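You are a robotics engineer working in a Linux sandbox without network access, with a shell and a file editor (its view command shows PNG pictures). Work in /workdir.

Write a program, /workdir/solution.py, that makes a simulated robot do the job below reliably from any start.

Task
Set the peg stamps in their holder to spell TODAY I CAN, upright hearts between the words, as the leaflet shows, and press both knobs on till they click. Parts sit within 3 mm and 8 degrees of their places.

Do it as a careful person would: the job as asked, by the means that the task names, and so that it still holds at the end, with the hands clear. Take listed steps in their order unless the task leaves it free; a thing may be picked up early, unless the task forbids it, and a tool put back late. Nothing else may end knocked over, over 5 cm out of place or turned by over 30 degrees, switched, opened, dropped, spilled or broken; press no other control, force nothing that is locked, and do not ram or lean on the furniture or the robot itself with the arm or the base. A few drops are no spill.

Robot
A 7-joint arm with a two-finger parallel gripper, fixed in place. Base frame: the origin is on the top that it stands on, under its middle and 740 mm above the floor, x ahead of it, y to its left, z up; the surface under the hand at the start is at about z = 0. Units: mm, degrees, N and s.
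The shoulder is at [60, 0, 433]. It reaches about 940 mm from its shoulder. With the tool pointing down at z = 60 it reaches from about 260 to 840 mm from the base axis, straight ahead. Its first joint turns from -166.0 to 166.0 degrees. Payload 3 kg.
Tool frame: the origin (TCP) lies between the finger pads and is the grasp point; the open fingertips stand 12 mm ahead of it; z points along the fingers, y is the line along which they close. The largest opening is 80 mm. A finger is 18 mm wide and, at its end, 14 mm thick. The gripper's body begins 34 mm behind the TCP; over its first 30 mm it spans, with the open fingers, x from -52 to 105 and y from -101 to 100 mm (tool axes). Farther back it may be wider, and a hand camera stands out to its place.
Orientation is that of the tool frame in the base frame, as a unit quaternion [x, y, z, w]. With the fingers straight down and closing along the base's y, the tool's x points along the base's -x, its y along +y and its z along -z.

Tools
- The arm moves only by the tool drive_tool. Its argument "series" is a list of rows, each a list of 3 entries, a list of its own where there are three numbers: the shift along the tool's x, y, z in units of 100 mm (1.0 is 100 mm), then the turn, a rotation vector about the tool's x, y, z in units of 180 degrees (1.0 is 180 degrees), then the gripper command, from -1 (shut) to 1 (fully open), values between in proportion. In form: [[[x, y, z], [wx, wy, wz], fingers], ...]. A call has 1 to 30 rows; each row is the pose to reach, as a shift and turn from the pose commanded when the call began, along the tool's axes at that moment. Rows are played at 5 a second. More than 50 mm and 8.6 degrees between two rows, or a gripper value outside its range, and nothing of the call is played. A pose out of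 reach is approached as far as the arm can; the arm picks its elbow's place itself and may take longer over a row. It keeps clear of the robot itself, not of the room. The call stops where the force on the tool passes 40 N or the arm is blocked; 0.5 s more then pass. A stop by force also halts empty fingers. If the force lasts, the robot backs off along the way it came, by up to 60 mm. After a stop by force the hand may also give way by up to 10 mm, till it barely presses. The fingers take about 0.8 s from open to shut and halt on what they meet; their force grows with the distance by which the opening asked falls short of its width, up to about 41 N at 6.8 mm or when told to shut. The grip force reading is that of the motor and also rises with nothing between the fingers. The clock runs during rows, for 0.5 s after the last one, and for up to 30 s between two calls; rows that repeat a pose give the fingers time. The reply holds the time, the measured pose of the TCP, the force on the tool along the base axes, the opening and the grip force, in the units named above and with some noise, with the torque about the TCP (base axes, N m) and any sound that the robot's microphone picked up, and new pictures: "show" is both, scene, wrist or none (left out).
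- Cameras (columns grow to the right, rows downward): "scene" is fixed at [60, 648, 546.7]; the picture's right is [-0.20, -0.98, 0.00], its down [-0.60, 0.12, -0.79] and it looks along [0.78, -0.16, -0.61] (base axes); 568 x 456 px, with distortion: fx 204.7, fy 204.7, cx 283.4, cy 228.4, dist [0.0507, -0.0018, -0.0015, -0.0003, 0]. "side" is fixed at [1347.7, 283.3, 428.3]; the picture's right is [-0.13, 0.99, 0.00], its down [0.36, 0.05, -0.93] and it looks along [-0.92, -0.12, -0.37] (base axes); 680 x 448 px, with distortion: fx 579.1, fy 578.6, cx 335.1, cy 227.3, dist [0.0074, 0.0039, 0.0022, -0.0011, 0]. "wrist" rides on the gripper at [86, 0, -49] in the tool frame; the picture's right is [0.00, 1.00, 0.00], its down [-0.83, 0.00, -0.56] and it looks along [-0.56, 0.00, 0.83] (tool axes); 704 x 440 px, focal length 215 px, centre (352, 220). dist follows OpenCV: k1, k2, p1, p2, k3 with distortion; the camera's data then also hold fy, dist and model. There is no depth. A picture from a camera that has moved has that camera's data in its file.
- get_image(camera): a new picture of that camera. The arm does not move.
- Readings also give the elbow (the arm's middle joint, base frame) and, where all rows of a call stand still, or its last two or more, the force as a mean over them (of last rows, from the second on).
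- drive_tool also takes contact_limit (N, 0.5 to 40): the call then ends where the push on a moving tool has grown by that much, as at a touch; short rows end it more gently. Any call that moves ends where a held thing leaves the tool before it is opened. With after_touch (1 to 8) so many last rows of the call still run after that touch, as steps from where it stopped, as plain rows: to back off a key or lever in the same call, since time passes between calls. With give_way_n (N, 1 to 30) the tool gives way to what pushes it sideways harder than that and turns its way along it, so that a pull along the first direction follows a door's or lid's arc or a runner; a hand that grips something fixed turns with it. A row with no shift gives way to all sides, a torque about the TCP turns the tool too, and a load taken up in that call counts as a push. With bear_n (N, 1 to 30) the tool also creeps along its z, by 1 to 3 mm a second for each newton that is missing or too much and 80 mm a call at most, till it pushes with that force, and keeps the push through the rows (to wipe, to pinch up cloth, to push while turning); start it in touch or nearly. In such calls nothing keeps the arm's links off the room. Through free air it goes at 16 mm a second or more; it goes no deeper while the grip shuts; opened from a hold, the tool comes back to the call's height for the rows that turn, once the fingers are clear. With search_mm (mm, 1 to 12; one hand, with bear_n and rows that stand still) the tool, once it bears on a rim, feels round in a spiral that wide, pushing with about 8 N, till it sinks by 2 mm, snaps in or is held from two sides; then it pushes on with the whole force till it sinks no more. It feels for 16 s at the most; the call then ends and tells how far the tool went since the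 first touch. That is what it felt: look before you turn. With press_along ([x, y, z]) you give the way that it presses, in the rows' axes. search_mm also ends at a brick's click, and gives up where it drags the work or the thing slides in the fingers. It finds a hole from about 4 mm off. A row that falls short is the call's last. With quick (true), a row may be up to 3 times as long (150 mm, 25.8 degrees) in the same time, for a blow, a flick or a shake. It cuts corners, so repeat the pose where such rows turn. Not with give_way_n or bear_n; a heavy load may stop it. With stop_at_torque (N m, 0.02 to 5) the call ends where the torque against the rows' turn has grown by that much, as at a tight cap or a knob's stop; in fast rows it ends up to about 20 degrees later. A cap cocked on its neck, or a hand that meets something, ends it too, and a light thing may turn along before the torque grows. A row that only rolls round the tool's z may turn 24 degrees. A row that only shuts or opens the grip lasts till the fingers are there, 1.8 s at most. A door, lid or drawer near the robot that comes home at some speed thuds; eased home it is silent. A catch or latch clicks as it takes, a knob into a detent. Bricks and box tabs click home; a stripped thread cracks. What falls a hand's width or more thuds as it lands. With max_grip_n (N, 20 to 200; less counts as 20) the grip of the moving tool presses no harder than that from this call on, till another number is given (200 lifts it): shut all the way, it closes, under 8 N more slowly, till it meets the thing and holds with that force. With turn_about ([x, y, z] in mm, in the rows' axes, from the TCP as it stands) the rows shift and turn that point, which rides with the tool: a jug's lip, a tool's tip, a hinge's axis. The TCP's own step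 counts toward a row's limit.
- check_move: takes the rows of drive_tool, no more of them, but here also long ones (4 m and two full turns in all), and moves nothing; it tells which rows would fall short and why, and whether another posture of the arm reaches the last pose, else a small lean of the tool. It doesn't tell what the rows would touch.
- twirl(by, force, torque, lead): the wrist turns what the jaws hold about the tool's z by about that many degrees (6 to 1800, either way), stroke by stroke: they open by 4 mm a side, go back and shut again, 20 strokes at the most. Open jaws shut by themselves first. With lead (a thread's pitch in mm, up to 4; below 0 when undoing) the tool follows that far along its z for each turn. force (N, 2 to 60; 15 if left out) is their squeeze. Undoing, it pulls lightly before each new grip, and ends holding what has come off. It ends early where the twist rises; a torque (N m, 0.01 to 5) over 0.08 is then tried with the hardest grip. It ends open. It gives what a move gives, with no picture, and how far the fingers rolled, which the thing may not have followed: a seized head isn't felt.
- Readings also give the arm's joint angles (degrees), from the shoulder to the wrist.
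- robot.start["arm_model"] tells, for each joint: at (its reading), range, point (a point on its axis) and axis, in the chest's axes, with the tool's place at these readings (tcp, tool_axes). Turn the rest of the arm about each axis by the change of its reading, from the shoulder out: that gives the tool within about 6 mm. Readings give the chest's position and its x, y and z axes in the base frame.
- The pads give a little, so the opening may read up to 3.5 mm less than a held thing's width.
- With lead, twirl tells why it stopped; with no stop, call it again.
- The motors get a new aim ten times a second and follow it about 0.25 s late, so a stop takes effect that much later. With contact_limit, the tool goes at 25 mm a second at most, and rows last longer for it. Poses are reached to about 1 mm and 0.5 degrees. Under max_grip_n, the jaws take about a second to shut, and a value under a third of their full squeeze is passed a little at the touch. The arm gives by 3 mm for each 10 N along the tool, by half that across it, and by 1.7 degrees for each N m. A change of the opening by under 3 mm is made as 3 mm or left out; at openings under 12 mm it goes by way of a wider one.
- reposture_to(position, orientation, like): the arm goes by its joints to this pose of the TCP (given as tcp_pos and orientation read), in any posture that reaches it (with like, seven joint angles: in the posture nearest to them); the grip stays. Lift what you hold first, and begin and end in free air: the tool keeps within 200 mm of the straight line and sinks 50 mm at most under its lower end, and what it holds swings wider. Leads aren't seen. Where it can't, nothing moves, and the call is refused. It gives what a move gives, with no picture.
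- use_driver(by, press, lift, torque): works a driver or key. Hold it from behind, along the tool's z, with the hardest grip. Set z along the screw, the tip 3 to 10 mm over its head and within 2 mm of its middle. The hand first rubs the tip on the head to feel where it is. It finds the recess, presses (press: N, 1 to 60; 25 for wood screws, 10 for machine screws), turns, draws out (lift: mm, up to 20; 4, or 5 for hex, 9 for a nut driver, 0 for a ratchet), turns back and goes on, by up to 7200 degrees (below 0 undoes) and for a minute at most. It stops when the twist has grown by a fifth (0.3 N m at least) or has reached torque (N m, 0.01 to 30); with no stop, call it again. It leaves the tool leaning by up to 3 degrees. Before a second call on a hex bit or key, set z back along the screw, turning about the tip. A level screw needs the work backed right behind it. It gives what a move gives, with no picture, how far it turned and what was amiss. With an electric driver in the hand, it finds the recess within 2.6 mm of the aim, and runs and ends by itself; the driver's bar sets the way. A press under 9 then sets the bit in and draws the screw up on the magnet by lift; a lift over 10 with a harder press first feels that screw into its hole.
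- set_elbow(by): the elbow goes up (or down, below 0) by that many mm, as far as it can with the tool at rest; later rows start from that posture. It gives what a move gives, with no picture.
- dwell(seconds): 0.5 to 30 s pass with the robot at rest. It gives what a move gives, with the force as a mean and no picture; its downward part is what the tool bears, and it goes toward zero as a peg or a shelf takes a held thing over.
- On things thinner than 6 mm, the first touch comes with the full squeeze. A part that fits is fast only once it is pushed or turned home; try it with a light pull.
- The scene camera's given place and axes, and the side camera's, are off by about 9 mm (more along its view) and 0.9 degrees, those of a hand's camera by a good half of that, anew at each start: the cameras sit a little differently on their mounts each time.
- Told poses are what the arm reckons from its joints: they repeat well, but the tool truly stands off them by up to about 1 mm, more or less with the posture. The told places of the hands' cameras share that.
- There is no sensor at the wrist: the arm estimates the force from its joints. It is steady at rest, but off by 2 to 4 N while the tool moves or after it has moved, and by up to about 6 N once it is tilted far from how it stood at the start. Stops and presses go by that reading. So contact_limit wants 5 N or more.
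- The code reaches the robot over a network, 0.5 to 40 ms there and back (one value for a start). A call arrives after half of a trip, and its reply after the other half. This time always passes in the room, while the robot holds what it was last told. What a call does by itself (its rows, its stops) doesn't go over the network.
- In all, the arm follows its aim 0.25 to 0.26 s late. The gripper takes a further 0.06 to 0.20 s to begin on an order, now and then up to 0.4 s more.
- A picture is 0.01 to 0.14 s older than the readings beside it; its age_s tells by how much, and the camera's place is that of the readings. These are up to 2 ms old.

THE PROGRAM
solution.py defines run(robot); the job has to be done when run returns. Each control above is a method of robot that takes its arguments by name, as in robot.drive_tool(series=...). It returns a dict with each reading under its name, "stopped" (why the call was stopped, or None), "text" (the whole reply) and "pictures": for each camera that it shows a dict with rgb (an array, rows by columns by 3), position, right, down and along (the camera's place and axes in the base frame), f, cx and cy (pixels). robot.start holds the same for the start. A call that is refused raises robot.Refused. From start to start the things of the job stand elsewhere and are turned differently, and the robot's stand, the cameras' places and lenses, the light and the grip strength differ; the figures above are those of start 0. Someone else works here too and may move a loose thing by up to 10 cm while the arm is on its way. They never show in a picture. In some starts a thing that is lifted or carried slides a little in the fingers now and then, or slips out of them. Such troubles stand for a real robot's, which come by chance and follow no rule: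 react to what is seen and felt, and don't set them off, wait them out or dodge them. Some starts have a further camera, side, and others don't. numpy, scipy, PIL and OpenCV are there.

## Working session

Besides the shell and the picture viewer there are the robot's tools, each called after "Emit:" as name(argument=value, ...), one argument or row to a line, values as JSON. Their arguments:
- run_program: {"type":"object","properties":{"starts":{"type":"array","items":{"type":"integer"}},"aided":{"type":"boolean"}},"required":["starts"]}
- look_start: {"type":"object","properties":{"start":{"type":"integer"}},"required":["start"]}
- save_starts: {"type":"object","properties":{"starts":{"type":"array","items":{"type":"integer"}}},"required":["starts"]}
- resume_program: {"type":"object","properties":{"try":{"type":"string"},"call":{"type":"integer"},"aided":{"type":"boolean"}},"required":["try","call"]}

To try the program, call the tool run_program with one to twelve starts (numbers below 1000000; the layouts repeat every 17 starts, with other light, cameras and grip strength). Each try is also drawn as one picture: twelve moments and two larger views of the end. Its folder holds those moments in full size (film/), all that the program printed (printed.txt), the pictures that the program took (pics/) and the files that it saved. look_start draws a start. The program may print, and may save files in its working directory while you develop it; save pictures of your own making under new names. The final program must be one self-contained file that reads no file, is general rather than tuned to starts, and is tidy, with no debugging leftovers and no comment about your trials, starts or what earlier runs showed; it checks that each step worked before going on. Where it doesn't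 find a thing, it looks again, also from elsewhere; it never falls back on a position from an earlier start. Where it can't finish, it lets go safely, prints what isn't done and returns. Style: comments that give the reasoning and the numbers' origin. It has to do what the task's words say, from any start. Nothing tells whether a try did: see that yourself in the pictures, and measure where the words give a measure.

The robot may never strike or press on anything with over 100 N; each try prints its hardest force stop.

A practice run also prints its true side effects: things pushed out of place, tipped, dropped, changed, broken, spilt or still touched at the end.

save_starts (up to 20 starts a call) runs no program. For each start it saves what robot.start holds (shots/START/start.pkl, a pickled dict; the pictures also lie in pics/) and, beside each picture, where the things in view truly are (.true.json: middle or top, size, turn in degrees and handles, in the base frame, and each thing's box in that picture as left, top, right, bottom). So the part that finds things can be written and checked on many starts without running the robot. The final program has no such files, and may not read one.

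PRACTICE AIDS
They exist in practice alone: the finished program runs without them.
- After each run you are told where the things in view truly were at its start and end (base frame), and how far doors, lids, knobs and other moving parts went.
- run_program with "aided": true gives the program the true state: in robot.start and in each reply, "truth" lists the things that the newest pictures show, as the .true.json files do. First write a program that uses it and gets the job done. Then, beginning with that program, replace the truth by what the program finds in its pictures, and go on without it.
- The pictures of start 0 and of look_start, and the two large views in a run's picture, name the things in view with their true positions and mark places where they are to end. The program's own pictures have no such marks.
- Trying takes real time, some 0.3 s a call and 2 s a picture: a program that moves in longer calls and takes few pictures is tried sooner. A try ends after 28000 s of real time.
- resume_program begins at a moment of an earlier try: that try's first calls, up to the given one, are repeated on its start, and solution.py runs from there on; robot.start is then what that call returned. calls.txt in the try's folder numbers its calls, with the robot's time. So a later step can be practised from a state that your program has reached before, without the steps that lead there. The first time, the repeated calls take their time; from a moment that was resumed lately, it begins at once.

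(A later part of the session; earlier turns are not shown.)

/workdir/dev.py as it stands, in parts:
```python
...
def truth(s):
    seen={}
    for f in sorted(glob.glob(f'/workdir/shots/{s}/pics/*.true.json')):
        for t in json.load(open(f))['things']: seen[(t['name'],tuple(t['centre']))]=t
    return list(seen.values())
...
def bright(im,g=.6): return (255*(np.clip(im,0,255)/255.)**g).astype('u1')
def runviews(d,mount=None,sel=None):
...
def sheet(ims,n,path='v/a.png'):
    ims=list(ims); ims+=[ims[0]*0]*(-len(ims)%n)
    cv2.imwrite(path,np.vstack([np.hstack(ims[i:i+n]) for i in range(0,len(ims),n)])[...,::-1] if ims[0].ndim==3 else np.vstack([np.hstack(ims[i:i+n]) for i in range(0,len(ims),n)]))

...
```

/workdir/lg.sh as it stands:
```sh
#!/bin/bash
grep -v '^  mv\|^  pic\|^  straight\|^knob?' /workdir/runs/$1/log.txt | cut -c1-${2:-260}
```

```bash
cd /workdir && sed -n 1,330p src/60_job.py
```

```text
# ---------------------------------------------------------------- getting about and looking

CARRY = 80.0  # TCP height for travel: a held part's foot then passes 14 mm over the other parts


class Surveyor:
    """Moves the hand safely over the board and keeps the map up to date."""

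    def __init__(self, robot):
        self.robot, self.arm, self.scene = robot, Arm(robot), Scene()
        self.mount, self.gains, self.calibrated = np.zeros(6), np.ones(3), False
        self.hold = None
        self.mishaps = []  # where a part fell or the hand met something

    def look(self):
        view = View(self.robot.get_image(camera="wrist")["pictures"]["wrist"], self.mount, self.gains)
        view.hide_hand(self.arm.measured, self.arm.gap, 2 if self.calibrated else 20)
        if self.hold:
            view.clear = view.without(self.hold.part_at(self.arm.measured).solids(), 6)
        return view

    def reachable(self, pose):
        """Whether the arm gets there with its elbow upright and its wrist (75 mm in radius) off everything."""
        joints = self.arm.kinematics.posture(pose)
        if joints is None:
            return False
        wrist = np.r_[self.arm.kinematics.forward(joints)[2][4:], [pose.to_base([0, 0, -207])]]
        return self.scene.clearance(wrist, below=140) > 75

    def room(self, pose, gap, ignore=None):
        return self.scene.clearance(pose.to_base(hand_points(gap)), ignore)

    def passable(self, pose):
        """Whether the hand, with what it holds, keeps 6 mm from everything at this pose."""
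        load = self.hold.part_at(pose).solids() if self.hold else []
        hand = pose.to_base(hand_points(max(self.arm.gap, self.arm.opening)))
        return self.scene.clearance(np.concatenate([hand] + load)) > 6

    def route(self, goal):
        """Waypoints to a pose above the parts: straight if that is free, else higher or round about."""
        start = self.arm.pose
        routes = [[goal]]
        for z in np.array([0, 30]) + max(CARRY, start.at[2], goal.at[2]):
            up, over = start.at_height(z), goal.at_height(z)
            routes.append([up, over, goal])
            for at in ((start.at + goal.at) / 2, self.scene.board.at):
                before, after = (ToolPose([at[0], at[1], z], pose.yaw, 0) for pose in (start, goal))
                routes += [[up, after, over, goal], [up, before, after, over, goal]]
        for waypoints in routes:
            poses = [p for a, b in zip([start] + waypoints, waypoints) for p in self.arm.path(a, b, 15)]
            away = [p for p in poses if min(apart(p.at, start.at), apart(p.at, goal.at)) > 1 or p.at[2] > CARRY + 5]
            if all(map(self.passable, away)) and all(map(self.reachable, away[3::4] + waypoints[1:] + [goal])):
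                return waypoints
        return None

    def go(self, goal, **options):
        stopped = self.arm.move(goal, **options)
        self.check_grip()
        if stopped:
            raise Trouble(stopped)

    def check_grip(self):
        """The pads give by up to 3.5 mm; a smaller opening means that the part has left them."""
        if self.hold and (self.arm.gap < (STEM if self.hold.kind == "knob" else PEG) - 4
                          or "left the tool" in str(self.arm.reading["stopped"])):
            self.hold = None
            self.mishaps.append(self.arm.measured.at)
            raise Lost("the part has slipped out of the fingers", self.arm.measured.at)

    def rise(self):
        if self.arm.pose.at[2] < CARRY - 1:
            self.go(self.arm.pose.at_height(max(CARRY, self.arm.pose.at[2] + 30)))

    def travel(self, goal):
        waypoints = self.route(goal)
        if waypoints is None:
            raise Trouble("there is no free way")
        for pose in waypoints:
            if not np.allclose([*pose.at, pose.yaw, pose.tilt], [*self.arm.pose.at, *self.arm.pose[1:]], atol=0.5):
                self.go(pose)
        self.arm.straighten()

    def look_at(self, target, azimuth, slant, distance, tilt=0.0):
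        """A picture of a point from about this direction (slant from the vertical) and distance, or None."""
        options = product((0, 20, -20, 40, -40), (0, 25, -25, 50, -50), (0, 15, -15, 30), (1, 1.25))
        for aside, swing, lean, farther in sorted(
                options, key=lambda o: abs(o[0]) + 0.6 * abs(o[1]) + abs(o[2] - tilt) + 100 * o[3]):
            ray = np.sin(np.radians(slant)) * heading(azimuth + aside) + [0, 0, np.cos(np.radians(slant))]
            aim = ToolPose([0, 0, 0], azimuth + aside + swing, lean)
            pose = aim.moved(target + farther * distance * ray - aim.to_base(CAMERA))
            x, y, z = pose.to_local(target) - CAMERA
            # The picture reaches from 10 degrees behind the camera's foot to the fingertips at 50 degrees.
            in_sight = -5 < np.degrees(np.arctan2(-x, z)) < 46 and abs(y) < 0.7 * np.hypot(x, z)
            if in_sight and pose.at[2] > CARRY - 10 and self.passable(pose) and self.reachable(pose) \
                    and self.route(pose):
                self.travel(pose)
                return self.look()
        return None

    def find_the_board(self):
        """Get above the board with its pose known, sweeping round if the first pictures miss it."""
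        pictures = self.robot.start["pictures"]
        views = [View(pictures["scene"]), View(pictures["wrist"])]
        views[1].hide_hand(self.arm.measured, self.arm.gap, 20)
        board, share = find_board(views)
        height = self.arm.pose.at[2]
        for bearing in (0, 35, -35):
            if share > 0.7:
                break
            self.arm.move(ToolPose(self.arm.kinematics.shoulder * [1, 1, 0] + 480 * heading(bearing)
                                   + [0, 0, max(height, 320)], bearing + 180))
            views.append(self.look())
            board, share = find_board(views)
        if share < 0.4:
            raise Trouble("the board is not to be seen")
        self.scene.board = board
        # Across first and down after that, since the hand may start above the leaflet.
        middle = ToolPose([board.at[0], board.at[1], height], self.arm.pose.yaw)
        self.go(middle)
        self.go(middle.at_height(190))
        self.arm.straighten()
        across = [self.look_at(board.at, board.yaw + side, 20, 230) for side in (90, -90)]
        views = views[1:] + [view for view in across if view]
        self.scene.board = facing_reader(find_board(views)[0], views)
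        self.scene.leaflet_sides = (1,)
        self.gains = white_balance(views, self.scene.board)

    def holder_in(self, view, anywhere=False):
        """The holder's pose in a picture, or None; it is looked for where it was unless told otherwise."""
        scene = self.scene
        guess = scene.holder
        if anywhere:
            found = search_holder(view, scene.board, scene.empty_holes())
            reading = (guess or scene.board).yaw  # the bar is the same from both ends
            guess = Pose(found.at, reading + wrap(found.yaw - reading, 180))
            if scene.filled:
                guess = slid_under(guess, find_stamps(view, scene.board))
        solids = [guess.to_base(scene.holder.to_local(solid)) for part in scene.seated() for solid in part.solids()]
        pose, share = fit_holder(view, guess, scene.empty_holes(), solids, 0.01 if self.calibrated else 5)
        dbg("holder", pose, round(share, 2))
        return pose if share > 0.7 else None

    def find_the_holder(self):
        """Find the holder anywhere on the board, from above its middle or from elsewhere."""
        board = self.scene.board
        for x, side in product((0, 100, -100), (90, -90)):
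            view = self.look_at(board.to_base([x, 20, 0]), board.yaw + side, 15, 210)
            holder = view and self.holder_in(view, anywhere=True)
            if holder:
                self.scene.holder = holder.at_height(BAR_TOP)
                return view
        raise Trouble("the holder is not to be seen")

    def calibrate_camera(self):
        """The mounting is good only if it explains all pictures, which it cannot if the holder was moved."""
        self.find_the_holder()
        holder, views, fits = self.scene.holder, [], []
        for side, tilt in ((90, 0), (180, 0), (-90, 0), (0, 30)):
            view = self.look_at(holder.at, holder.yaw + side, 25, 160, tilt)
            fit = view and self.holder_in(view, anywhere=True)
            if fit:
                views.append(view)
                fits.append(fit)
        if len(views) >= 3:
            mount, holder, shares = calibrate(views, fits)
            dbg("cal", mount, holder, np.round(shares, 2))
            if min(shares) > 0.7:
                self.mount, self.scene.holder, self.calibrated = mount, holder, True
                return
        raise Trouble("the pictures of the holder do not agree")

    def look_around(self, spot):
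        """Look at a spot from three sides, and map what stands or lies near it."""
        scene, yaw = self.scene, self.arm.pose.yaw
        scene.loose = [part for part in scene.loose if apart(part.middle, spot) > 20]
        self.arm.opening = 80
        views = [view for side in (0, 65, -65) for view in [self.look_at(spot, yaw + side, 28, 150)] if view]
        shown = [scene.update(view) for view in views]
        # From one side a fallen knob may look as if it stood.
        scene.loose = [part for part in scene.loose if part.kind == "stamp" or apart(part.middle, spot) > 90
                       or not part.standing or sum(part in parts for parts in shown) >= min(2, len(views))]
        for stray in scene.strays(views) + [spot]:
            if scene.complete():
                break
            if apart(stray, spot) < 110 and all(apart(stray, part.middle) > 15 for part in scene.loose):
                part = fit_fallen(views, [view.without(scene.solids()) for view in views], stray)
                if part and all(np.linalg.norm(part.middle - other.middle) > 18 for other in scene.loose + scene.seated()):
                    scene.loose.append(part)
        dbg("around", [(p.name, p.middle.round().tolist(), round(p.letter_yaw), round(p.pose.tilt)) for p in scene.loose if apart(p.middle, spot) < 110], len(scene.loose) + len(scene.filled))

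    def take_stock(self):
        """Map everything anew, with more looks from other sides for as long as parts are missing."""
        scene, board = self.scene, self.scene.board
        self.arm.opening = 80
        views = [self.find_the_holder()]
        scene.loose, scene.unchecked = [], {place for place in scene.filled if place.name != "knob"}
        scene.update(views[0])
        out = 1 if board.axes[:, 0] @ board.at > 0 else -1
        stations = [(0, -40, -90), (290 * out, -20, 90 + 90 * out), (-290 * out, -20, 90 - 90 * out)]
        stations += [(x, -20, -90) for x in (-290, -100, 100, 290)] + [(x, -20, 90) for x in (290, 100, -100, -290)]
        examined = []
        for number, (x, y, side) in enumerate(stations, 1):
            view = self.look_at(board.to_base([x, y, 0]), board.yaw + side, 22, 185)
            if view:
                scene.update(view)
                views.append(view)
            for spot in [part.middle for part in scene.doubtful()] + scene.strays(views)[:4] if number in (3, 7, 11) else []:
                if (scene.doubtful() or not scene.complete()) and all(apart(spot, other) > 30 for other in examined):
                    examined.append(spot)
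                    self.look_around(spot)
            if number >= 3 and scene.complete() and not scene.doubtful() and not scene.unchecked:
                break
        scene.filled -= scene.unchecked
        dbg("stock", [(p.name, p.pose.at.round().tolist(), round(p.letter_yaw)) for p in scene.loose], [p.name for p in PLACES if p in scene.filled])


# ---------------------------------------------------------------- the job

Grasp = namedtuple("Grasp", "turn tilt")  # the tool's yaw is that of the part's pose plus turn


def width_of(kind):
    return KNOB if kind == "knob" else HEAD


def grasp_pose(part, grasp):
    """The pads on the middle of the head, with the fingertips above what the part sits or will sit on."""
    aim = ToolPose([0, 0, 0], part.pose.yaw + grasp.turn, grasp.tilt)
    # A fallen part is taken nearer to the tips, which have to clear the board both before and after.
    tool = aim.moved(part.pose.to_base([0, 0, -HEAD_HEIGHT / 2]) - aim.to_base([0, 0, 4 if part.standing else 7]))
    tips = tool.to_base(lattice([-FINGER_WIDTH / 2, FINGER_WIDTH / 2], [0], [TIP]))[:, 2].min()
    if part.standing:
        floor = part.pose.at[2] - HEAD_HEIGHT + (1.5 if part.kind == "stamp" else 0)
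    else:
        floor = max(np.concatenate(part.solids())[:, 2].min(), BOARD_TOP) + 3.5
    return tool.moved([0, 0, max(0, floor - tips)])


def opening_for(part, grasp):
    """6 mm of play on either side, four times the error in a part's measured place."""
    skew = np.radians(abs(wrap(grasp.turn, 90))) if part.kind == "stamp" else 0
    return width_of(part.kind) * (np.cos(skew) + np.sin(skew)) + 12


class Job(Surveyor):
    """Takes the parts to their places."""

    def __init__(self, robot):
        super().__init__(robot)
        self.carried = None  # the held part as it was on the map
        self.sighted = None  # its hold as the pictures show it
        self.failed = []  # tool poses at which a grasp went wrong
        self.homes = {}  # where the spare stamps stood

    # ---- planning

    def can_stoop(self, tool, gap, least, ignore=None):
        """Whether the hand can go straight down to a pose from travelling height."""
        return all(self.room(tool.at_height(z), gap, ignore) > least for z in np.linspace(tool.at[2], CARRY, 5)) \
            and self.reachable(tool) and self.reachable(tool.at_height(CARRY))

    def wrist_travel(self, pose):
        return abs(self.arm.kinematics.roll(pose) - self.arm.kinematics.roll(self.arm.pose))

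    def seat_pose(self, hold, place):
        """A tool pose that puts the held part in its place, with room to open the fingers; or None."""
        pose = self.scene.pose_in(place)
        if hold.kind == "knob":
            turns = (0, 180, 30, -30, 150, -150)
        elif hold.quarters % 2:  # the fingers would be where the neighbours are
            turns = ()
        else:
            turns = (0, 180) if place.name in HALF_TURN else (-90 * hold.quarters,)
        tools = [hold.tool_for(Pose(pose.at, pose.yaw + angle)) for angle in turns]
        tools.sort(key=lambda tool: self.wrist_travel(tool) + 10 * abs(wrap(tool.yaw - pose.yaw, 180)))
        return next((tool for tool in tools if self.can_stoop(tool, width_of(hold.kind) + 8, 0.5)), None)

    def grasps(self, part, place):
        """Feasible grasps, the best first, each with whether the part can go straight to a place from it.

        A stamp that is taken askew is turned square by the closing pads; it is set aside first.
        """
        if part.kind == "knob" and part.pose.tilt % 180 == 0:
            turns = range(0, 360, 15)
        else:
            turns = [q + skew for q in range(0, 360, 180 if part.pose.tilt % 180 else 90) for skew in (0, 12, -12, 24, -24)]
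        tilts = (0, 10, -10, 20, -20, 30, 40) if part.standing else (-26, -22, -15, 0, 15, 30, 45, 52)

        def cost(grasp):
            tool = grasp_pose(part, grasp)
            final, tilt = Hold.of(part, tool).rest()
            askew = abs(wrap(grasp.turn, 90)) if part.kind == "stamp" or part.pose.tilt % 180 else 0
            failures = sum(apart(tool.at, bad.at) < 10 and abs(wrap(tool.yaw - bad.yaw)) + abs(tool.tilt - bad.tilt) < 8
                           for bad in self.failed)
            return 2 * abs(final) + 2 * abs(wrap(tilt - final)) + abs(grasp.tilt) + 1.5 * askew \
                + self.wrist_travel(tool) / 50 + 25 * failures

        options = sorted((Grasp(*option) for option in product(turns, tilts)), key=cost)
        square = [g for g in options if abs(g.tilt) <= 20 and (part.kind == "knob" or g.turn % 90 == 0)]
        for direct, grasp in [(True, g) for g in square if part.standing and place] + [(False, g) for g in options]:
            tool = grasp_pose(part, grasp)
            if self.can_stoop(tool, opening_for(part, grasp), 3, part) \
                    and (not direct or self.seat_pose(Hold.of(part, tool), place)):
                yield grasp, direct

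    def free_poses(self):
        """Places and headings for a part on the bare board; near and roomy ones first.

        They lie where the hand can come straight down, and face along or across the arm, so that
        joint 7 can later turn the hand to any of the part's four sides.
        """
        scene, kinematics = self.scene, self.arm.kinematics
        spots = scene.board.to_base(raster(BOARD_SIZE[0] / 2 - 40, BOARD_SIZE[1] / 2 - 35, 20)).reshape(-1, 3)
        others = np.array([part.middle for part in scene.loose + scene.seated()] + [[0, 0, 0]])
        half = np.array(BAR_SIZE) / 2
        free = np.minimum(np.linalg.norm((spots[:, None] - others)[..., :2], axis=2).min(1) - KNOB / 2,
                          box_distance(scene.holder.to_local(spots)[:, :2], -half, half))
        cost = [apart(spot, self.arm.pose.at) - 8 * min(room, 65) for spot, room in zip(spots, free)]
        spots = [spots[i] for i in np.argsort(cost) if free[i] > 30 and 360 < apart(spots[i], kinematics.shoulder) < 660]
        for spot in spots[:60]:
            yaws = [kinematics.bearing(spot) + quarter + off for quarter in range(0, 360, 90) for off in (0, 15, -15)]
            for yaw in sorted(yaws, key=lambda yaw: self.wrist_travel(ToolPose(spot, yaw))):
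                yield Pose(spot, yaw)

    # ---- taking hold

    def confirm(self, part):
        """Look at a part from just above and correct its pose, for someone may have moved it."""
        scene, spot, view = self.scene, part.middle, self.look()
        shown = scene.update(view)
```

```bash
cd /workdir && sed -n 330,640p src/60_job.py
```

```text
        shown = scene.update(view)
        if part in shown:
            return
        if part not in scene.loose:
            if scene.complete():  # the same picture shows where it has gone
                return
        elif part.standing and part.kind == "stamp":
            seen = fit_label(view, part.pose)
            if seen:
                return part.learn(seen, trust=True)
        else:
            others = [solid for other in scene.loose + scene.seated() if other is not part for solid in other.solids()]
            pose, share = fit_outline([view], [view.without(others)], part.kind, part.pose, spread=(2, 2, 4))
            dbg("confirm", pose, round(share, 2))
            if share > 0.45:
                part.pose = pose
                return
        self.failed.append(self.arm.pose)
        raise Lost(f"the {part.name} is not where it was", spot)

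    def approach(self, part, place):
        """Hover above a part. Returns a grasp and whether it is direct, or None if the look changed the plan."""
        arm, believed = self.arm, (part.name, part.letter_yaw)
        for grasp, direct in islice(self.grasps(part, place), 12):
            hover = grasp_pose(part, grasp).at_height(CARRY)
            arm.opening = opening_for(part, grasp)
            dbg("pick", part.name, part.pose, grasp, direct)
            if not self.route(hover):
                continue
            self.travel(hover)
            self.confirm(part)
            if part not in self.scene.loose or part.name != believed[0] or abs(part.letter_yaw - believed[1]) > 45:
                return None
            tool = grasp_pose(part, grasp)
            if self.can_stoop(tool, arm.opening, 2, part) and arm.allows([tool.at_height(CARRY), tool]):
                return grasp, direct
        raise Trouble(f"there is no way to take hold of the {part.name}")

    def take(self, part, grasp):
        arm, tool = self.arm, grasp_pose(part, grasp)
        self.go(tool.at_height(max(tool.at[2] + 24, CARRY - 24)))
        blocked = arm.move(tool, step=5, contact_limit=8)
        if not blocked:
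            arm.grip(0)
        if blocked or not -4 < arm.gap - width_of(part.kind) < 2:  # the pads give by up to 3.5 mm
            arm.grip(opening_for(part, grasp))
            self.failed.append(tool)
            self.mishaps.append(tool.at)
            raise Lost("the hand met something" if blocked else "the fingers did not close on the head", part.middle)
        self.scene.loose.remove(part)
        self.hold, self.carried = Hold.of(part, arm.measured), part
        # The picture has a bias of its own, so this first sight only serves to tell later changes.
        self.sighted = self.sight(self.look()) or self.hold
        if np.linalg.norm(self.sighted.at - self.hold.at) > 3.5 or abs(self.sighted.lean - self.hold.lean) > 5:
            self.hold = self.sighted
        self.go(tool.at_height(CARRY + max(0, tool.at[2] - PART_TOP)))

    def sight(self, view):
        """The hold as a picture shows it, or None if it does not show it plainly."""
        tool = self.arm.measured
        pose, share = fit_held(view, self.hold.kind, self.hold.part_at(tool).pose)
        dbg("held", tool.to_local(pose.at) - self.hold.at, round(tool.tilt + pose.tilt - self.hold.lean, 1), round(share, 2))
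        if share > 0.7:
            return self.hold._replace(at=tool.to_local(pose.at) * [1, 0, 1], lean=tool.tilt + pose.tilt)

    def follow_slide(self, view):
        """Correct the hold if the part has slid in the fingers; returns whether it has."""
        now = self.sight(view)
        if now is None:
            return False
        shift, tip = now.at - self.sighted.at, now.lean - self.sighted.lean
        # Light alone changes the fit by up to 1.2 mm along the line of sight and by 2 degrees.
        if np.linalg.norm(shift) < 1.5 and abs(tip) < 3:
            return False
        self.hold = self.hold._replace(at=self.hold.at + shift, lean=self.hold.lean + tip * (abs(tip) >= 3))
        self.sighted = now
        return True

    # ---- setting down

    def lower(self, tool, above, beyond):
        """Go down toward a pose, the last stretch by feel; returns how far above it the tool ends."""
        self.go(tool.moved([0, 0, above]))
        self.arm.move(tool.moved([0, 0, -beyond]), step=2, contact_limit=6)
        self.check_grip()
        return self.arm.measured.at[2] - tool.at[2]

    def release(self, play):
        self.arm.grip(width_of(self.hold.kind) + play)
        self.hold = None
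        self.rise()

    def aside_pose(self, home):
        """A tool pose that puts the held part on the board: as at home if that can be, else anywhere."""
        hold, (final, tilt) = self.hold, self.hold.rest()
        wanted = [Pose(home.at + shift, home.yaw - 90 * hold.quarters) for shift in lattice(*[[0, 15, -15]] * 2, [0])] \
            if home and self.carried.standing else []
        for pose in chain(wanted, self.free_poses()):
            tool = hold.tool_for(resting(hold.kind, pose.at, pose.yaw, tilt))
            if self.can_put(tool) and self.route(tool.at_height(CARRY)):
                return tool
        raise Trouble("there is no free spot")

    def can_put(self, tool):
        load = np.concatenate(self.hold.part_at(tool).solids())
        return self.scene.clearance(load + [0, 0, 6]) > 5 and self.can_stoop(tool, width_of(self.hold.kind) + 12, 1.5)

    def set_aside(self, home=None):
        """Put the held part on the board, as upright as the hold allows."""
        for _ in range(4):
            tool = self.aside_pose(home)
            self.travel(tool.at_height(CARRY))
            view = self.look()
            self.scene.update(view)
            if not self.follow_slide(view) and self.can_put(tool):
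                break
        short = self.lower(tool, 14, 5)
        dbg("aside", tool, self.hold.rest(), round(short, 1))
        if short > 10:
            self.scene.loose.append(Part("stamp", resting("stamp", self.hold.part_at(tool).middle, tool.yaw, 90)))
            raise Trouble("something is in the way")
        hold, part, (final, _) = self.hold, self.carried, self.hold.rest()
        pose = resting(hold.kind, hold.part_at(tool).middle, tool.yaw, final)
        if part.standing and final == 0:
            part.pose = Pose(pose.at, tool.yaw + 90 * round((part.pose.yaw - part.letter_yaw) / 90 + hold.quarters))
        else:
            part = Part(hold.kind, pose, sharpness=0.1 * (final == 0))
        self.scene.loose.append(part)
        self.release(12)

    def line_up(self, place):
        """Hover over a place and measure the part and the holder; returns the tool's goal, or None if it has none."""
        for _ in range(4):
            tool = self.seat_pose(self.hold, place)
            if tool is None:
                return None
            self.travel(tool.at_height(tool.at[2] + 45))
            view = self.look()
            self.follow_slide(view)
            holder = self.holder_in(view)
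            if holder is None:
                self.find_the_holder()
                continue
            self.scene.holder = holder
            tool = self.seat_pose(self.hold, place)
            if tool and apart(tool.at, self.arm.pose.at) < 6:
                return tool
        raise Trouble("the holder does not stay put")

    def seat(self, place):
        """Carry the held part to its place and set it in."""
        arm, scene = self.arm, self.scene
        tool = self.line_up(place)
        if tool is None:
            return self.set_aside()
        arm.sounds = []
        depth = PIN_HEIGHT if place.name == "knob" else PART_HEIGHT - HEAD_HEIGHT
        short = self.lower(tool, depth + 8, 4)
        dbg("seat", place, "short", round(short, 1), (arm.measured.at - tool.at))
        if short > depth + 7:
            raise Trouble("something is in the way")
        if short > depth / 2:  # it stands on the rim
            arm.drive([arm.pose] * 6, bear_n=10, search_mm=4, press_along=(-arm.pose.axes[2]).tolist())
            self.check_grip()
            short = arm.measured.at[2] - tool.at[2]
            dbg("searched", round(short, 1), (arm.measured.at - tool.at))
        if short > depth / 2:
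            raise Trouble("the part does not go in")
        if place.name == "knob":
            self.press_home()
        self.release(8)
        if place.name != "knob":
            # The search may have drawn the holder along by a mm or two.
            view = self.look()
            scene.holder = self.holder_in(view) or scene.holder
            seen = fit_label(view, scene.pose_in(place))
            dbg("seated", seen and (seen.name, seen.pose.at - scene.pose_in(place).at, seen.letter_yaw - scene.holder.yaw))
            if not seen or seen.name in GLYPHS and not scene.sits_in(seen, place):
                raise Lost("the stamp is not seen in its place", scene.pose_in(place).at)
        scene.filled.add(place)

    def press_home(self):
        """Push harder and harder till the knob clicks. The arm gives by 3 mm for each 10 N."""
        def clicked():
            return any("snap" in sound or "click" in sound for sound in self.arm.sounds)

        for force in (18, 26, 34):
            if not clicked():
                self.arm.move(self.arm.pose.moved([0, 0, -4 - 0.3 * force]), step=1.5, contact_limit=force)
                self.check_grip()
        if not clicked():
            raise Trouble("the knob does not click")

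    # ---- the whole of it

    def part_for(self, name, goal):
        """The nearest part of this name; failing that, a stamp that cannot be read as it lies."""
        for wanted in (name, "knob" if name == "knob" else "stamp"):
            parts = [part for part in self.scene.loose if part.name == wanted]
            if parts:
                return min(parts, key=lambda part: apart(part.middle, goal) - 1000 * part.standing)
        raise Trouble(f"no {name} is on the map")

    def shift(self, part, place=None, home=None):
        """One go at moving a part: to a place in the holder if it can be taken straight there, else aside."""
        try:
            plan = self.approach(part, place)
            if plan:
                grasp, direct = plan
                self.take(part, grasp)
                self.seat(place) if direct else self.set_aside(home)
        except Lost as lost:
            print(f"Looking again: {lost}.")
            dbg("LOST", lost)
            self.rise()
            self.look_around(lost.spot)

    def fill(self, place):
        for _ in range(12):
            if place in self.scene.filled:
                return
            goal = self.scene.pose_in(place)
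            part = self.part_for(place.name, goal.at)
            column = goal.to_base(lattice([-10, 0, 10], [-10, 0, 10], [-8, 2, 12]))
            blocker = next((other for other in self.scene.loose if other is not part and other.distance(column).min() < 2), None)
            self.shift(blocker) if blocker else self.shift(part, place)
        raise Trouble(f"the {place.name} does not get to its place")

    def upset_spares(self):
        """The spare stamps that stood next to a mishap and no longer stand as they did."""
        def stands(name, home):
            return any(part.name == name and apart(part.pose.at, home.at) < 35 and abs(wrap(part.letter_yaw - home.yaw)) < 22
                       for part in self.scene.loose)

        return [name for name, home in self.homes.items()
                if any(apart(home.at, spot) < 90 for spot in self.mishaps) and not stands(name, home)]

    def note_spares(self):
        for part in self.scene.loose:
            if part.name in SPARES and all(apart(part.middle, spot) > 120 for spot in self.mishaps):
                self.homes[part.name] = Pose(part.pose.at, part.letter_yaw)

    def put_spares_back(self):
        for _ in range(6):
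            for name in self.upset_spares()[:1]:
                self.shift(self.part_for(name, self.homes[name].at), home=self.homes[name])

    def clear_hand(self):
        """Get the hand up and empty."""
        self.rise()
        if self.hold:
            self.set_aside()

    def undone(self):
        return [f"the {'heart' if place.name == '*' else place.name} is not in its place" for place in self.scene.open_places()] \
            + [f"the spare {name} is not back in its place" for name in self.upset_spares()]

    def work(self):
        """Each round begins by taking stock, so the last one checks the finished holder stamp by stamp."""
        for _ in range(8):
            try:
                self.clear_hand()
                if len(self.scene.leaflet_sides) > 1:
                    self.find_the_board()
                if not self.calibrated:
                    self.calibrate_camera()
                self.take_stock()
                self.note_spares()
                if not self.undone():
                    return
                for place in PLACES:
                    self.fill(place)
                self.put_spares_back()
            except (Trouble, self.robot.Refused) as trouble:
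                print(f"Taking stock again: {trouble}.")
                dbg("TROUBLE", trouble)

    def withdraw(self):
        """Leave the hand empty and well above the work."""
        try:
            self.clear_hand()
        except (Trouble, self.robot.Refused):
            if self.hold:  # no free spot can be reached, so put it down by feel where the hand is
                self.arm.move(self.arm.pose.at_height(BOARD_TOP + TIP), step=3, contact_limit=6)
                self.arm.grip(width_of(self.hold.kind) + 12)
        if self.arm.pose.at[2] < 150:
            self.arm.move(self.arm.pose.at_height(150))


def run(robot):
    job = Job(robot)
    job.work()
    job.withdraw()
    undone = job.undone()
    print("Not done: " + "; ".join(undone) + "." if undone else "Done: the holder reads TODAY I CAN and both knobs have clicked.")
```

View /workdir/start0/pics/000_side.png

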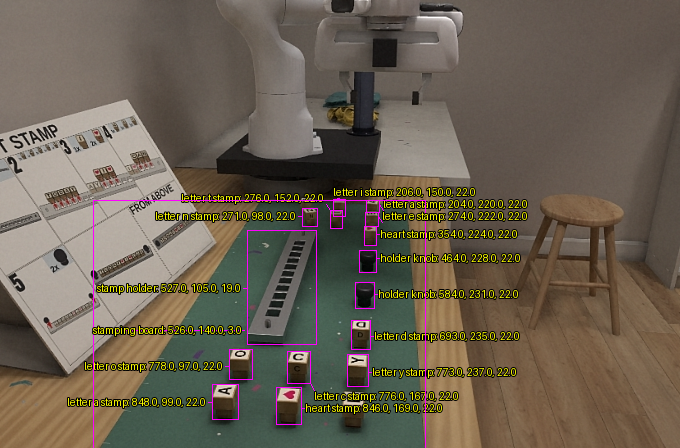

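```bash
cd /workdir && ls runs && ./lg.sh 012_start3 200 | head -150
```

```text
002_start1
003_start1
004_start9
005_start9
006_start16
006_start3
006_start5
006_start9
007_start5
008_start2
008_start5
009_start2
009_start5
010_start2
010_start5
011_start13
011_start16
011_start3
011_start9
012_start0
012_start1
012_start10
012_start3
012_start4
012_start6
012_start7
012_start8
holder Pose(at=array([430.24, 330.89,  21.7 ]), yaw=46.018498509807664, tilt=0.0) 1.0
holder Pose(at=array([429.93, 331.53,  22.12]), yaw=46.065115985416554, tilt=0.0) 0.99
holder Pose(at=array([429.19, 337.62,  22.78]), yaw=46.008474389444714, tilt=0.0) 0.93
holder Pose(at=array([423.04, 337.04,  22.03]), yaw=46.045610335757374, tilt=0.0) 0.98
holder Pose(at=array([423.83, 330.73,  21.78]), yaw=46.01696400312852, tilt=0.0) 0.92
cal [-1.15 -1.42 -2.13  0.82  0.23 -0.02] Pose(at=array([426.52, 334.25,  22.  ]), yaw=46.1291631453041, tilt=0.0) [1.   0.99 1.   0.99]
holder Pose(at=array([426.37, 334.13,  22.  ]), yaw=46.184125150566125, tilt=0.0) 1.0
around [('*', [634.0, 370.0, 22.0], 47, 0), ('E', [691.0, 427.0, 22.0], 53, 0), ('I', [689.0, 526.0, 22.0], 51, 0), ('N', [590.0, 524.0, 22.0], 42, 0), ('R', [638.0, 574.0, 22.0], 46, 0), ('T', [625.0
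stock [('*', [634.0, 370.0, 37.0], 47), ('knob', [474.0, 205.0, 37.0], 7), ('knob', [567.0, 305.0, 37.0], -1), ('D', [385.0, 112.0, 37.0], 239), ('E', [691.0, 427.0, 37.0], 53), ('I', [689.0, 526.0, 3
pick T Pose(at=array([624.54, 475.02,  37.  ]), yaw=96.47779684518297, tilt=0.0) Grasp(turn=270, tilt=0) True
  true held letter t stamp [-0.31  0.16  0.5 ] yaw 0 tilt 0 exp 0
held [-0.85  0.05  0.06] -0.3 0.97
  true held letter t stamp [ 0.38 -0.36 -0.  ] yaw 0 tilt 0 exp 0
held [-1.63  0.1   0.45] -1.4 0.91
holder Pose(at=array([426.15, 335.19,  22.  ]), yaw=46.114145306286055, tilt=0.0) 0.89
seat Place(name='T', x=-125.0, z=16.0) short -0.1 [-0.17 -0.18 -0.1 ]
holder Pose(at=array([425.45, 334.42,  22.  ]), yaw=46.11758386626253, tilt=0.0) 0.87
seated ('T', array([-0.22,  0.28,  0.  ]), np.float64(0.3257820205230004))
pick O Pose(at=array([241.03, 165.06,  37.  ]), yaw=49.9615522193129, tilt=0.0) Grasp(turn=180, tilt=10) True
LOST the O is not where it was
around [('A', [186.0, 104.0, 22.0], 233, 0), ('C', [268.0, 117.0, 22.0], 338, 0), ('*', [243.0, 67.0, 22.0], 226, 0), ('O', [222.0, 232.0, 22.0], 64, 0)] 16
pick O Pose(at=array([222.08, 231.52,  37.  ]), yaw=63.80600313096317, tilt=0.0) Grasp(turn=270, tilt=0) False
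  true held letter o stamp [ 0.59 -0.41  0.5 ] yaw 0 tilt 0 exp 0
held [-0.63  0.27  0.39] -0.6 0.97
  true held letter o stamp [ 0.01 -0.47  0.2 ] yaw 0 tilt 0 exp 0
held [-0.49  0.04  0.41] -1.0 0.82
aside ToolPose(at=array([282.61, 307.14,  34.7 ]), yaw=339.02891757569347, tilt=-0.2231783691677894) (0, np.float64(0.0)) -0.2
pick O Pose(at=array([282.77, 307.08,  37.  ]), yaw=429.02891757569347, tilt=0.0) Grasp(turn=270, tilt=0) False
  true held letter o stamp [0.16 0.18 0.5 ] yaw 0 tilt 0 exp 0
held [-0.67  0.37  0.28] -0.2 1.0
  true held letter o stamp [-0.09 -0.02  0.1 ] yaw 0 tilt 0 exp 0
held [-0.7   0.1   0.24] -0.8 0.79
aside ToolPose(at=array([282.48, 307.19,  34.5 ]), yaw=339.02891757569347, tilt=-0.2250875439470894) (0, np.float64(0.0)) -0.3
pick O Pose(at=array([282.77, 307.08,  37.  ]), yaw=789.0289175756934, tilt=0.0) Grasp(turn=270, tilt=0) False
  true held letter o stamp [-0.11  0.32  0.5 ] yaw 0 tilt 0 exp 0
held [-1.12  0.21  0.25] -0.6 1.0
  true held letter o stamp [-0.52 -0.14  0.5 ] yaw 0 tilt 0 exp 0
held [-0.95  0.22  0.36] -1.0 0.81
aside ToolPose(at=array([282.67, 307.11,  34.  ]), yaw=339.02891757569347, tilt=-0.20474058949673904) (0, np.float64(0.0)) 0.0
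pick O Pose(at=array([282.77, 307.08,  37.  ]), yaw=1149.0289175756934, tilt=0.0) Grasp(turn=270, tilt=0) False
  true held letter o stamp [-0.19  0.13  0.5 ] yaw 0 tilt 0 exp 0
held [-0.64  0.32  0.51] -0.2 1.0
LOST the part has slipped out of the fingers
fallen? knob [303.19 214.47  17.5 ] [(0.4, 135.0, 90.0), (0.38, 120.0, 90.0), (0.35, 210.0, 90.0), (0.35, 315.0, 90.0), (0.35, 180.0, 150.0), (0.34, 150.0, 120.0), (0.34, 105.0, 90.0), (0.33, 150.0, 9
fallen? knob [372.21 297.92  17.5 ] [(0.5, 240.0, 90.0), (0.47, 45.0, 60.0), (0.46, 240.0, 60.0), (0.42, 255.0, 120.0), (0.41, 225.0, 60.0), (0.41, 135.0, 120.0), (0.4, 135.0, 90.0), (0.39, 240.0, 120
fallen? knob [378.67 258.44  17.5 ] [(0.46, 240.0, 90.0), (0.44, 45.0, 60.0), (0.4, 315.0, 60.0), (0.4, 150.0, 90.0), (0.4, 30.0, 120.0), (0.39, 135.0, 120.0), (0.39, 30.0, 90.0), (0.39, 330.0, 60.0)]
fallen? knob [355.59 280.61  17.5 ] [(0.46, 240.0, 90.0), (0.42, 45.0, 60.0), (0.4, 30.0, 90.0), (0.4, 225.0, 60.0), (0.39, 240.0, 60.0), (0.38, 30.0, 60.0), (0.37, 300.0, 150.0), (0.37, 60.0, 90.0)] 
fallen? knob [390.21 316.68  17.5 ] [(0.42, 240.0, 60.0), (0.41, 240.0, 90.0), (0.41, 135.0, 90.0), (0.4, 285.0, 60.0), (0.4, 165.0, 60.0), (0.4, 135.0, 120.0), (0.4, 60.0, 90.0), (0.4, 45.0, 30.0)] [
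fallen? knob [282.8 306.8  17.5] [(0.04, 210.0, 90.0), (0.04, 0.0, 90.0), (0.04, 225.0, 30.0), (0.04, 0.0, 0.0), (0.04, 15.0, 0.0), (0.04, 30.0, 0.0), (0.04, 45.0, 0.0), (0.04, 60.0, 0.0)] [0.09, 0.08
around [] 15
TROUBLE no O is on the map
holder Pose(at=array([426.62, 334.2 ,  22.  ]), yaw=46.13007618505055, tilt=0.0) 1.0
fallen? knob [540.28 450.46  17.5 ] [(0.33, 135.0, 90.0), (0.32, 240.0, 60.0), (0.31, 300.0, 90.0), (0.31, 315.0, 90.0), (0.3, 150.0, 90.0), (0.29, 120.0, 120.0), (0.28, 330.0, 90.0), (0.28, 300.0, 60
fallen? knob [444.3  370.71  17.5 ] [(0.45, 240.0, 90.0), (0.44, 60.0, 60.0), (0.43, 45.0, 60.0), (0.42, 30.0, 60.0), (0.41, 330.0, 60.0), (0.4, 240.0, 60.0), (0.4, 225.0, 90.0), (0.39, 210.0, 90.0)] 
fallen? knob [477.49 408.16  17.5 ] [(0.44, 240.0, 90.0), (0.44, 60.0, 90.0), (0.43, 30.0, 90.0), (0.42, 210.0, 90.0), (0.41, 45.0, 90.0), (0.41, 45.0, 60.0), (0.41, 240.0, 60.0), (0.4, 30.0, 60.0)] [
fallen? knob [459.48 389.4   17.5 ] [(0.46, 30.0, 90.0), (0.45, 240.0, 90.0), (0.44, 60.0, 90.0), (0.44, 210.0, 90.0), (0.43, 210.0, 60.0), (0.43, 30.0, 120.0), (0.43, 240.0, 60.0), (0.42, 225.0, 120.
fallen? knob [519.96 406.2   17.5 ] [(0.45, 240.0, 90.0), (0.45, 60.0, 90.0), (0.44, 30.0, 90.0), (0.42, 210.0, 90.0), (0.42, 240.0, 60.0), (0.41, 225.0, 120.0), (0.41, 45.0, 120.0), (0.4, 225.0, 90.0
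fallen? knob [496.88 428.36  17.5 ] [(0.45, 240.0, 90.0), (0.44, 60.0, 90.0), (0.42, 210.0, 90.0), (0.41, 45.0, 90.0), (0.41, 30.0, 90.0), (0.41, 225.0, 120.0), (0.39, 225.0, 90.0), (0.39, 45.0, 60.0)
fallen? knob [500.57 386.    17.5 ] [(0.45, 60.0, 90.0), (0.44, 240.0, 90.0), (0.44, 30.0, 90.0), (0.42, 30.0, 120.0), (0.4, 45.0, 90.0), (0.39, 225.0, 90.0), (0.39, 210.0, 90.0), (0.39, 60.0, 60.0)] 
fallen? knob [483.95 368.69  17.5 ] [(0.45, 30.0, 90.0), (0.43, 210.0, 90.0), (0.43, 60.0, 90.0), (0.43, 240.0, 90.0), (0.43, 240.0, 60.0), (0.42, 225.0, 120.0), (0.42, 45.0, 90.0), (0.42, 210.0, 60.0
fallen? knob [456.14 458.83  17.5 ] [(0.27, 120.0, 150.0), (0.26, 0.0, 180.0), (0.26, 15.0, 180.0), (0.26, 30.0, 180.0), (0.26, 45.0, 180.0), (0.26, 60.0, 180.0), (0.26, 75.0, 180.0), (0.25, 105.0, 15
around [] 15
stock [('*', [635.0, 369.0, 37.0], 46), ('knob', [567.0, 304.0, 37.0], -1), ('knob', [475.0, 203.0, 37.0], 2), ('D', [385.0, 111.0, 37.0], 239), ('I', [689.0, 526.0, 37.0], 51), ('E', [691.0, 427.0, 3
TROUBLE no O is on the map
holder Pose(at=array([426.4 , 334.22,  22.  ]), yaw=46.136965117080635, tilt=0.0) 1.0
stock [('*', [635.0, 369.0, 37.0], 46), ('knob', [567.0, 304.0, 37.0], 0), ('knob', [475.0, 204.0, 37.0], 1), ('D', [385.0, 111.0, 37.0], 239), ('I', [689.0, 525.0, 37.0], 52), ('E', [691.0, 427.0, 37
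TROUBLE no O is on the map
holder Pose(at=array([426.26, 334.09,  22.  ]), yaw=46.159400690066214, tilt=0.0) 1.0
stock [('*', [635.0, 369.0, 37.0], 46), ('knob', [475.0, 203.0, 37.0], 9), ('knob', [567.0, 304.0, 37.0], 1), ('D', [385.0, 111.0, 37.0], 239), ('I', [689.0, 525.0, 37.0], 51), ('E', [691.0, 426.0, 37
TROUBLE no O is on the map
holder Pose(at=array([426.36, 333.98,  22.  ]), yaw=46.16223235541998, tilt=0.0) 1.0
stock [('knob', [567.0, 304.0, 37.0], 1), ('knob', [475.0, 204.0, 37.0], -6), ('D', [385.0, 112.0, 37.0], 239), ('*', [635.0, 369.0, 37.0], 46), ('I', [689.0, 525.0, 37.0], 51), ('E', [691.0, 426.0, 3
TROUBLE no O is on the map
holder Pose(at=array([426.42, 334.17,  22.  ]), yaw=46.1407843528859, tilt=0.0) 1.0
stock [('*', [635.0, 369.0, 37.0], 46), ('knob', [567.0, 304.0, 37.0], 3), ('knob', [475.0, 204.0, 37.0], 7), ('D', [385.0, 112.0, 37.0], 239), ('E', [691.0, 427.0, 37.0], 53), ('I', [689.0, 526.0, 37
TROUBLE no O is on the map
holder Pose(at=array([426.65, 334.39,  22.  ]), yaw=46.14458679633658, tilt=0.0) 1.0
stock [('*', [635.0, 369.0, 37.0], 46), ('knob', [475.0, 204.0, 37.0], 2), ('knob', [567.0, 304.0, 37.0], -1), ('D', [385.0, 112.0, 37.0], 239), ('I', [689.0, 525.0, 37.0], 51), ('E', [691.0, 426.0, 3
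TROUBLE no O is on the map
holder Pose(at=array([426.39, 334.14,  22.  ]), yaw=46.1540192892685, tilt=0.0) 1.0
stock [('*', [635.0, 369.0, 37.0], 46), ('knob', [567.0, 304.0, 37.0], 3), ('knob', [475.0, 204.0, 37.0], 7), ('D', [385.0, 111.0, 37.0], 239), ('I', [689.0, 526.0, 37.0], 52), ('N', [589.0, 524.0, 37
TROUBLE no O is on the map
```

```bash
cd /workdir && ls shots && python3 -c "
from dev import *
for t in truth(0): print(t)
" | cut -c1-250; ls runs/012_start3 | head -80; ls runs/012_start3/pics | head
```

```text
0
1
10
11
12
13
14
15
16
2
3
4
5
6
7
8
9
{'name': 'stamp holder', 'centre': [527.0, 105.0, 19.0], 'size': [364.0, 48.0, 26.0], 'yaw': -178.0, 'tilt': 0, 'foot_top_z': [6.0, 32.0], 'box': [201, 9, 301, 253]}
{'name': 'letter t stamp', 'centre': [276.0, 152.0, 22.0], 'size': [23.0, 23.0, 31.0], 'yaw': -178.0, 'tilt': 0, 'foot_top_z': [6.0, 37.0]}
{'name': 'letter o stamp', 'centre': [778.0, 97.0, 22.0], 'size': [23.0, 23.0, 31.0], 'yaw': -174.0, 'tilt': 0, 'foot_top_z': [6.0, 37.0], 'box': [280, 267, 294, 284]}
{'name': 'letter d stamp', 'centre': [693.0, 235.0, 22.0], 'size': [23.0, 23.0, 31.0], 'yaw': -88.0, 'tilt': 0, 'foot_top_z': [6.0, 37.0], 'box': [342, 238, 354, 256]}
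{'name': 'letter a stamp', 'centre': [204.0, 220.0, 22.0], 'size': [23.0, 23.0, 31.0], 'yaw': 176.0, 'tilt': 0, 'foot_top_z': [6.0, 37.0]}
{'name': 'letter y stamp', 'centre': [773.0, 237.0, 22.0], 'size': [23.0, 23.0, 31.0], 'yaw': -178.0, 'tilt': 0, 'foot_top_z': [6.0, 37.0], 'box': [345, 266, 356, 283]}
{'name': 'heart stamp', 'centre': [846.0, 169.0, 22.0], 'size': [23.0, 23.0, 31.0], 'yaw': 2.0, 'tilt': 0, 'foot_top_z': [6.0, 37.0], 'box': [316, 287, 328, 303]}
{'name': 'letter i stamp', 'centre': [206.0, 150.0, 22.0], 'size': [23.0, 23.0, 31.0], 'yaw': -173.0, 'tilt': 0, 'foot_top_z': [6.0, 37.0]}
{'name': 'heart stamp', 'centre': [354.0, 224.0, 22.0], 'size': [23.0, 23.0, 31.0], 'yaw': -178.0, 'tilt': 0, 'foot_top_z': [6.0, 37.0], 'box': [322, 1, 345, 33]}
{'name': 'letter c stamp', 'centre': [776.0, 167.0, 22.0], 'size': [23.0, 23.0, 31.0], 'yaw': 92.0, 'tilt': 0, 'foot_top_z': [6.0, 37.0], 'box': [312, 267, 325, 283]}
{'name': 'letter a stamp', 'centre': [848.0, 99.0, 22.0], 'size': [23.0, 23.0, 31.0], 'yaw': -175.0, 'tilt': 0, 'foot_top_z': [6.0, 37.0], 'box': [287, 287, 299, 303]}
{'name': 'letter n stamp', 'centre': [271.0, 98.0, 22.0], 'size': [23.0, 23.0, 31.0], 'yaw': -65.0, 'tilt': 0, 'foot_top_z': [6.0, 37.0]}
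{'name': 'holder knob', 'centre': [584.0, 231.0, 22.0], 'size': [29.0, 29.0, 31.0], 'yaw': -178.0, 'tilt': 0, 'foot_top_z': [6.0, 37.0], 'box': [337, 189, 354, 209]}
{'name': 'holder knob', 'centre': [464.0, 228.0, 22.0], 'size': [29.0, 29.0, 31.0], 'yaw': -178.0, 'tilt': 0, 'foot_top_z': [6.0, 37.0], 'box': [330, 113, 351, 136]}
{'name': 'stamping board', 'centre': [526.0, 140.0, 3.0], 'size': [800.0, 330.0, 6.0], 'yaw': -178.0, 'tilt': 0, 'foot_top_z': [0.0, 6.0], 'box': [112, 0, 399, 309]}
{'name': 'letter e stamp', 'centre': [274.0, 222.0, 22.0], 'size': [23.0, 23.0, 31.0], 'yaw': -171.0, 'tilt': 0, 'foot_top_z': [6.0, 37.0]}
calls.txt
film
film.png
log.txt
pics
printed.txt
solution.py
v000.pkl
v001.pkl
v002.pkl
v003.pkl
v004.pkl
v005.pkl
v006.pkl
v007.pkl
v008.pkl
v009.pkl
v010.pkl
v011.pkl
v012.pkl
v013.pkl
v014.pkl
v015.pkl
v016.pkl
v017.pkl
v018.pkl
v019.pkl
v020.pkl
v021.pkl
v022.pkl
v023.pkl
v024.pkl
v025.pkl
v026.pkl
v027.pkl
v028.pkl
v029.pkl
v030.pkl
v031.pkl
v032.pkl
v033.pkl
v034.pkl
v035.pkl
v036.pkl
v037.pkl
v038.pkl
v039.pkl
v040.pkl
v041.pkl
v042.pkl
v043.pkl
v044.pkl
v045.pkl
v046.pkl
v047.pkl
v048.pkl
v049.pkl
v050.pkl
v051.pkl
v052.pkl
v053.pkl
v054.pkl
v055.pkl
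v056.pkl
v057.pkl
v058.pkl
v059.pkl
v060.pkl
v061.pkl
v062.pkl
v063.pkl
v064.pkl
v065.pkl
v066.pkl
v067.pkl
v068.pkl
v069.pkl
v070.pkl
v071.pkl
v072.pkl
000_scene.json
000_scene.png
000_side.json
000_side.png
000_wrist.json
000_wrist.png
005_wrist.json
005_wrist.png
012_wrist.json
012_wrist.png
```

```bash
cd /workdir && python3 -c "
from dev import *
V=runviews('012_start3',sel=[0,1,2,33,34,35])
sheet([bright(v.rgb,.7) for v in V if v],2)
"
```

```text
(no output)
```

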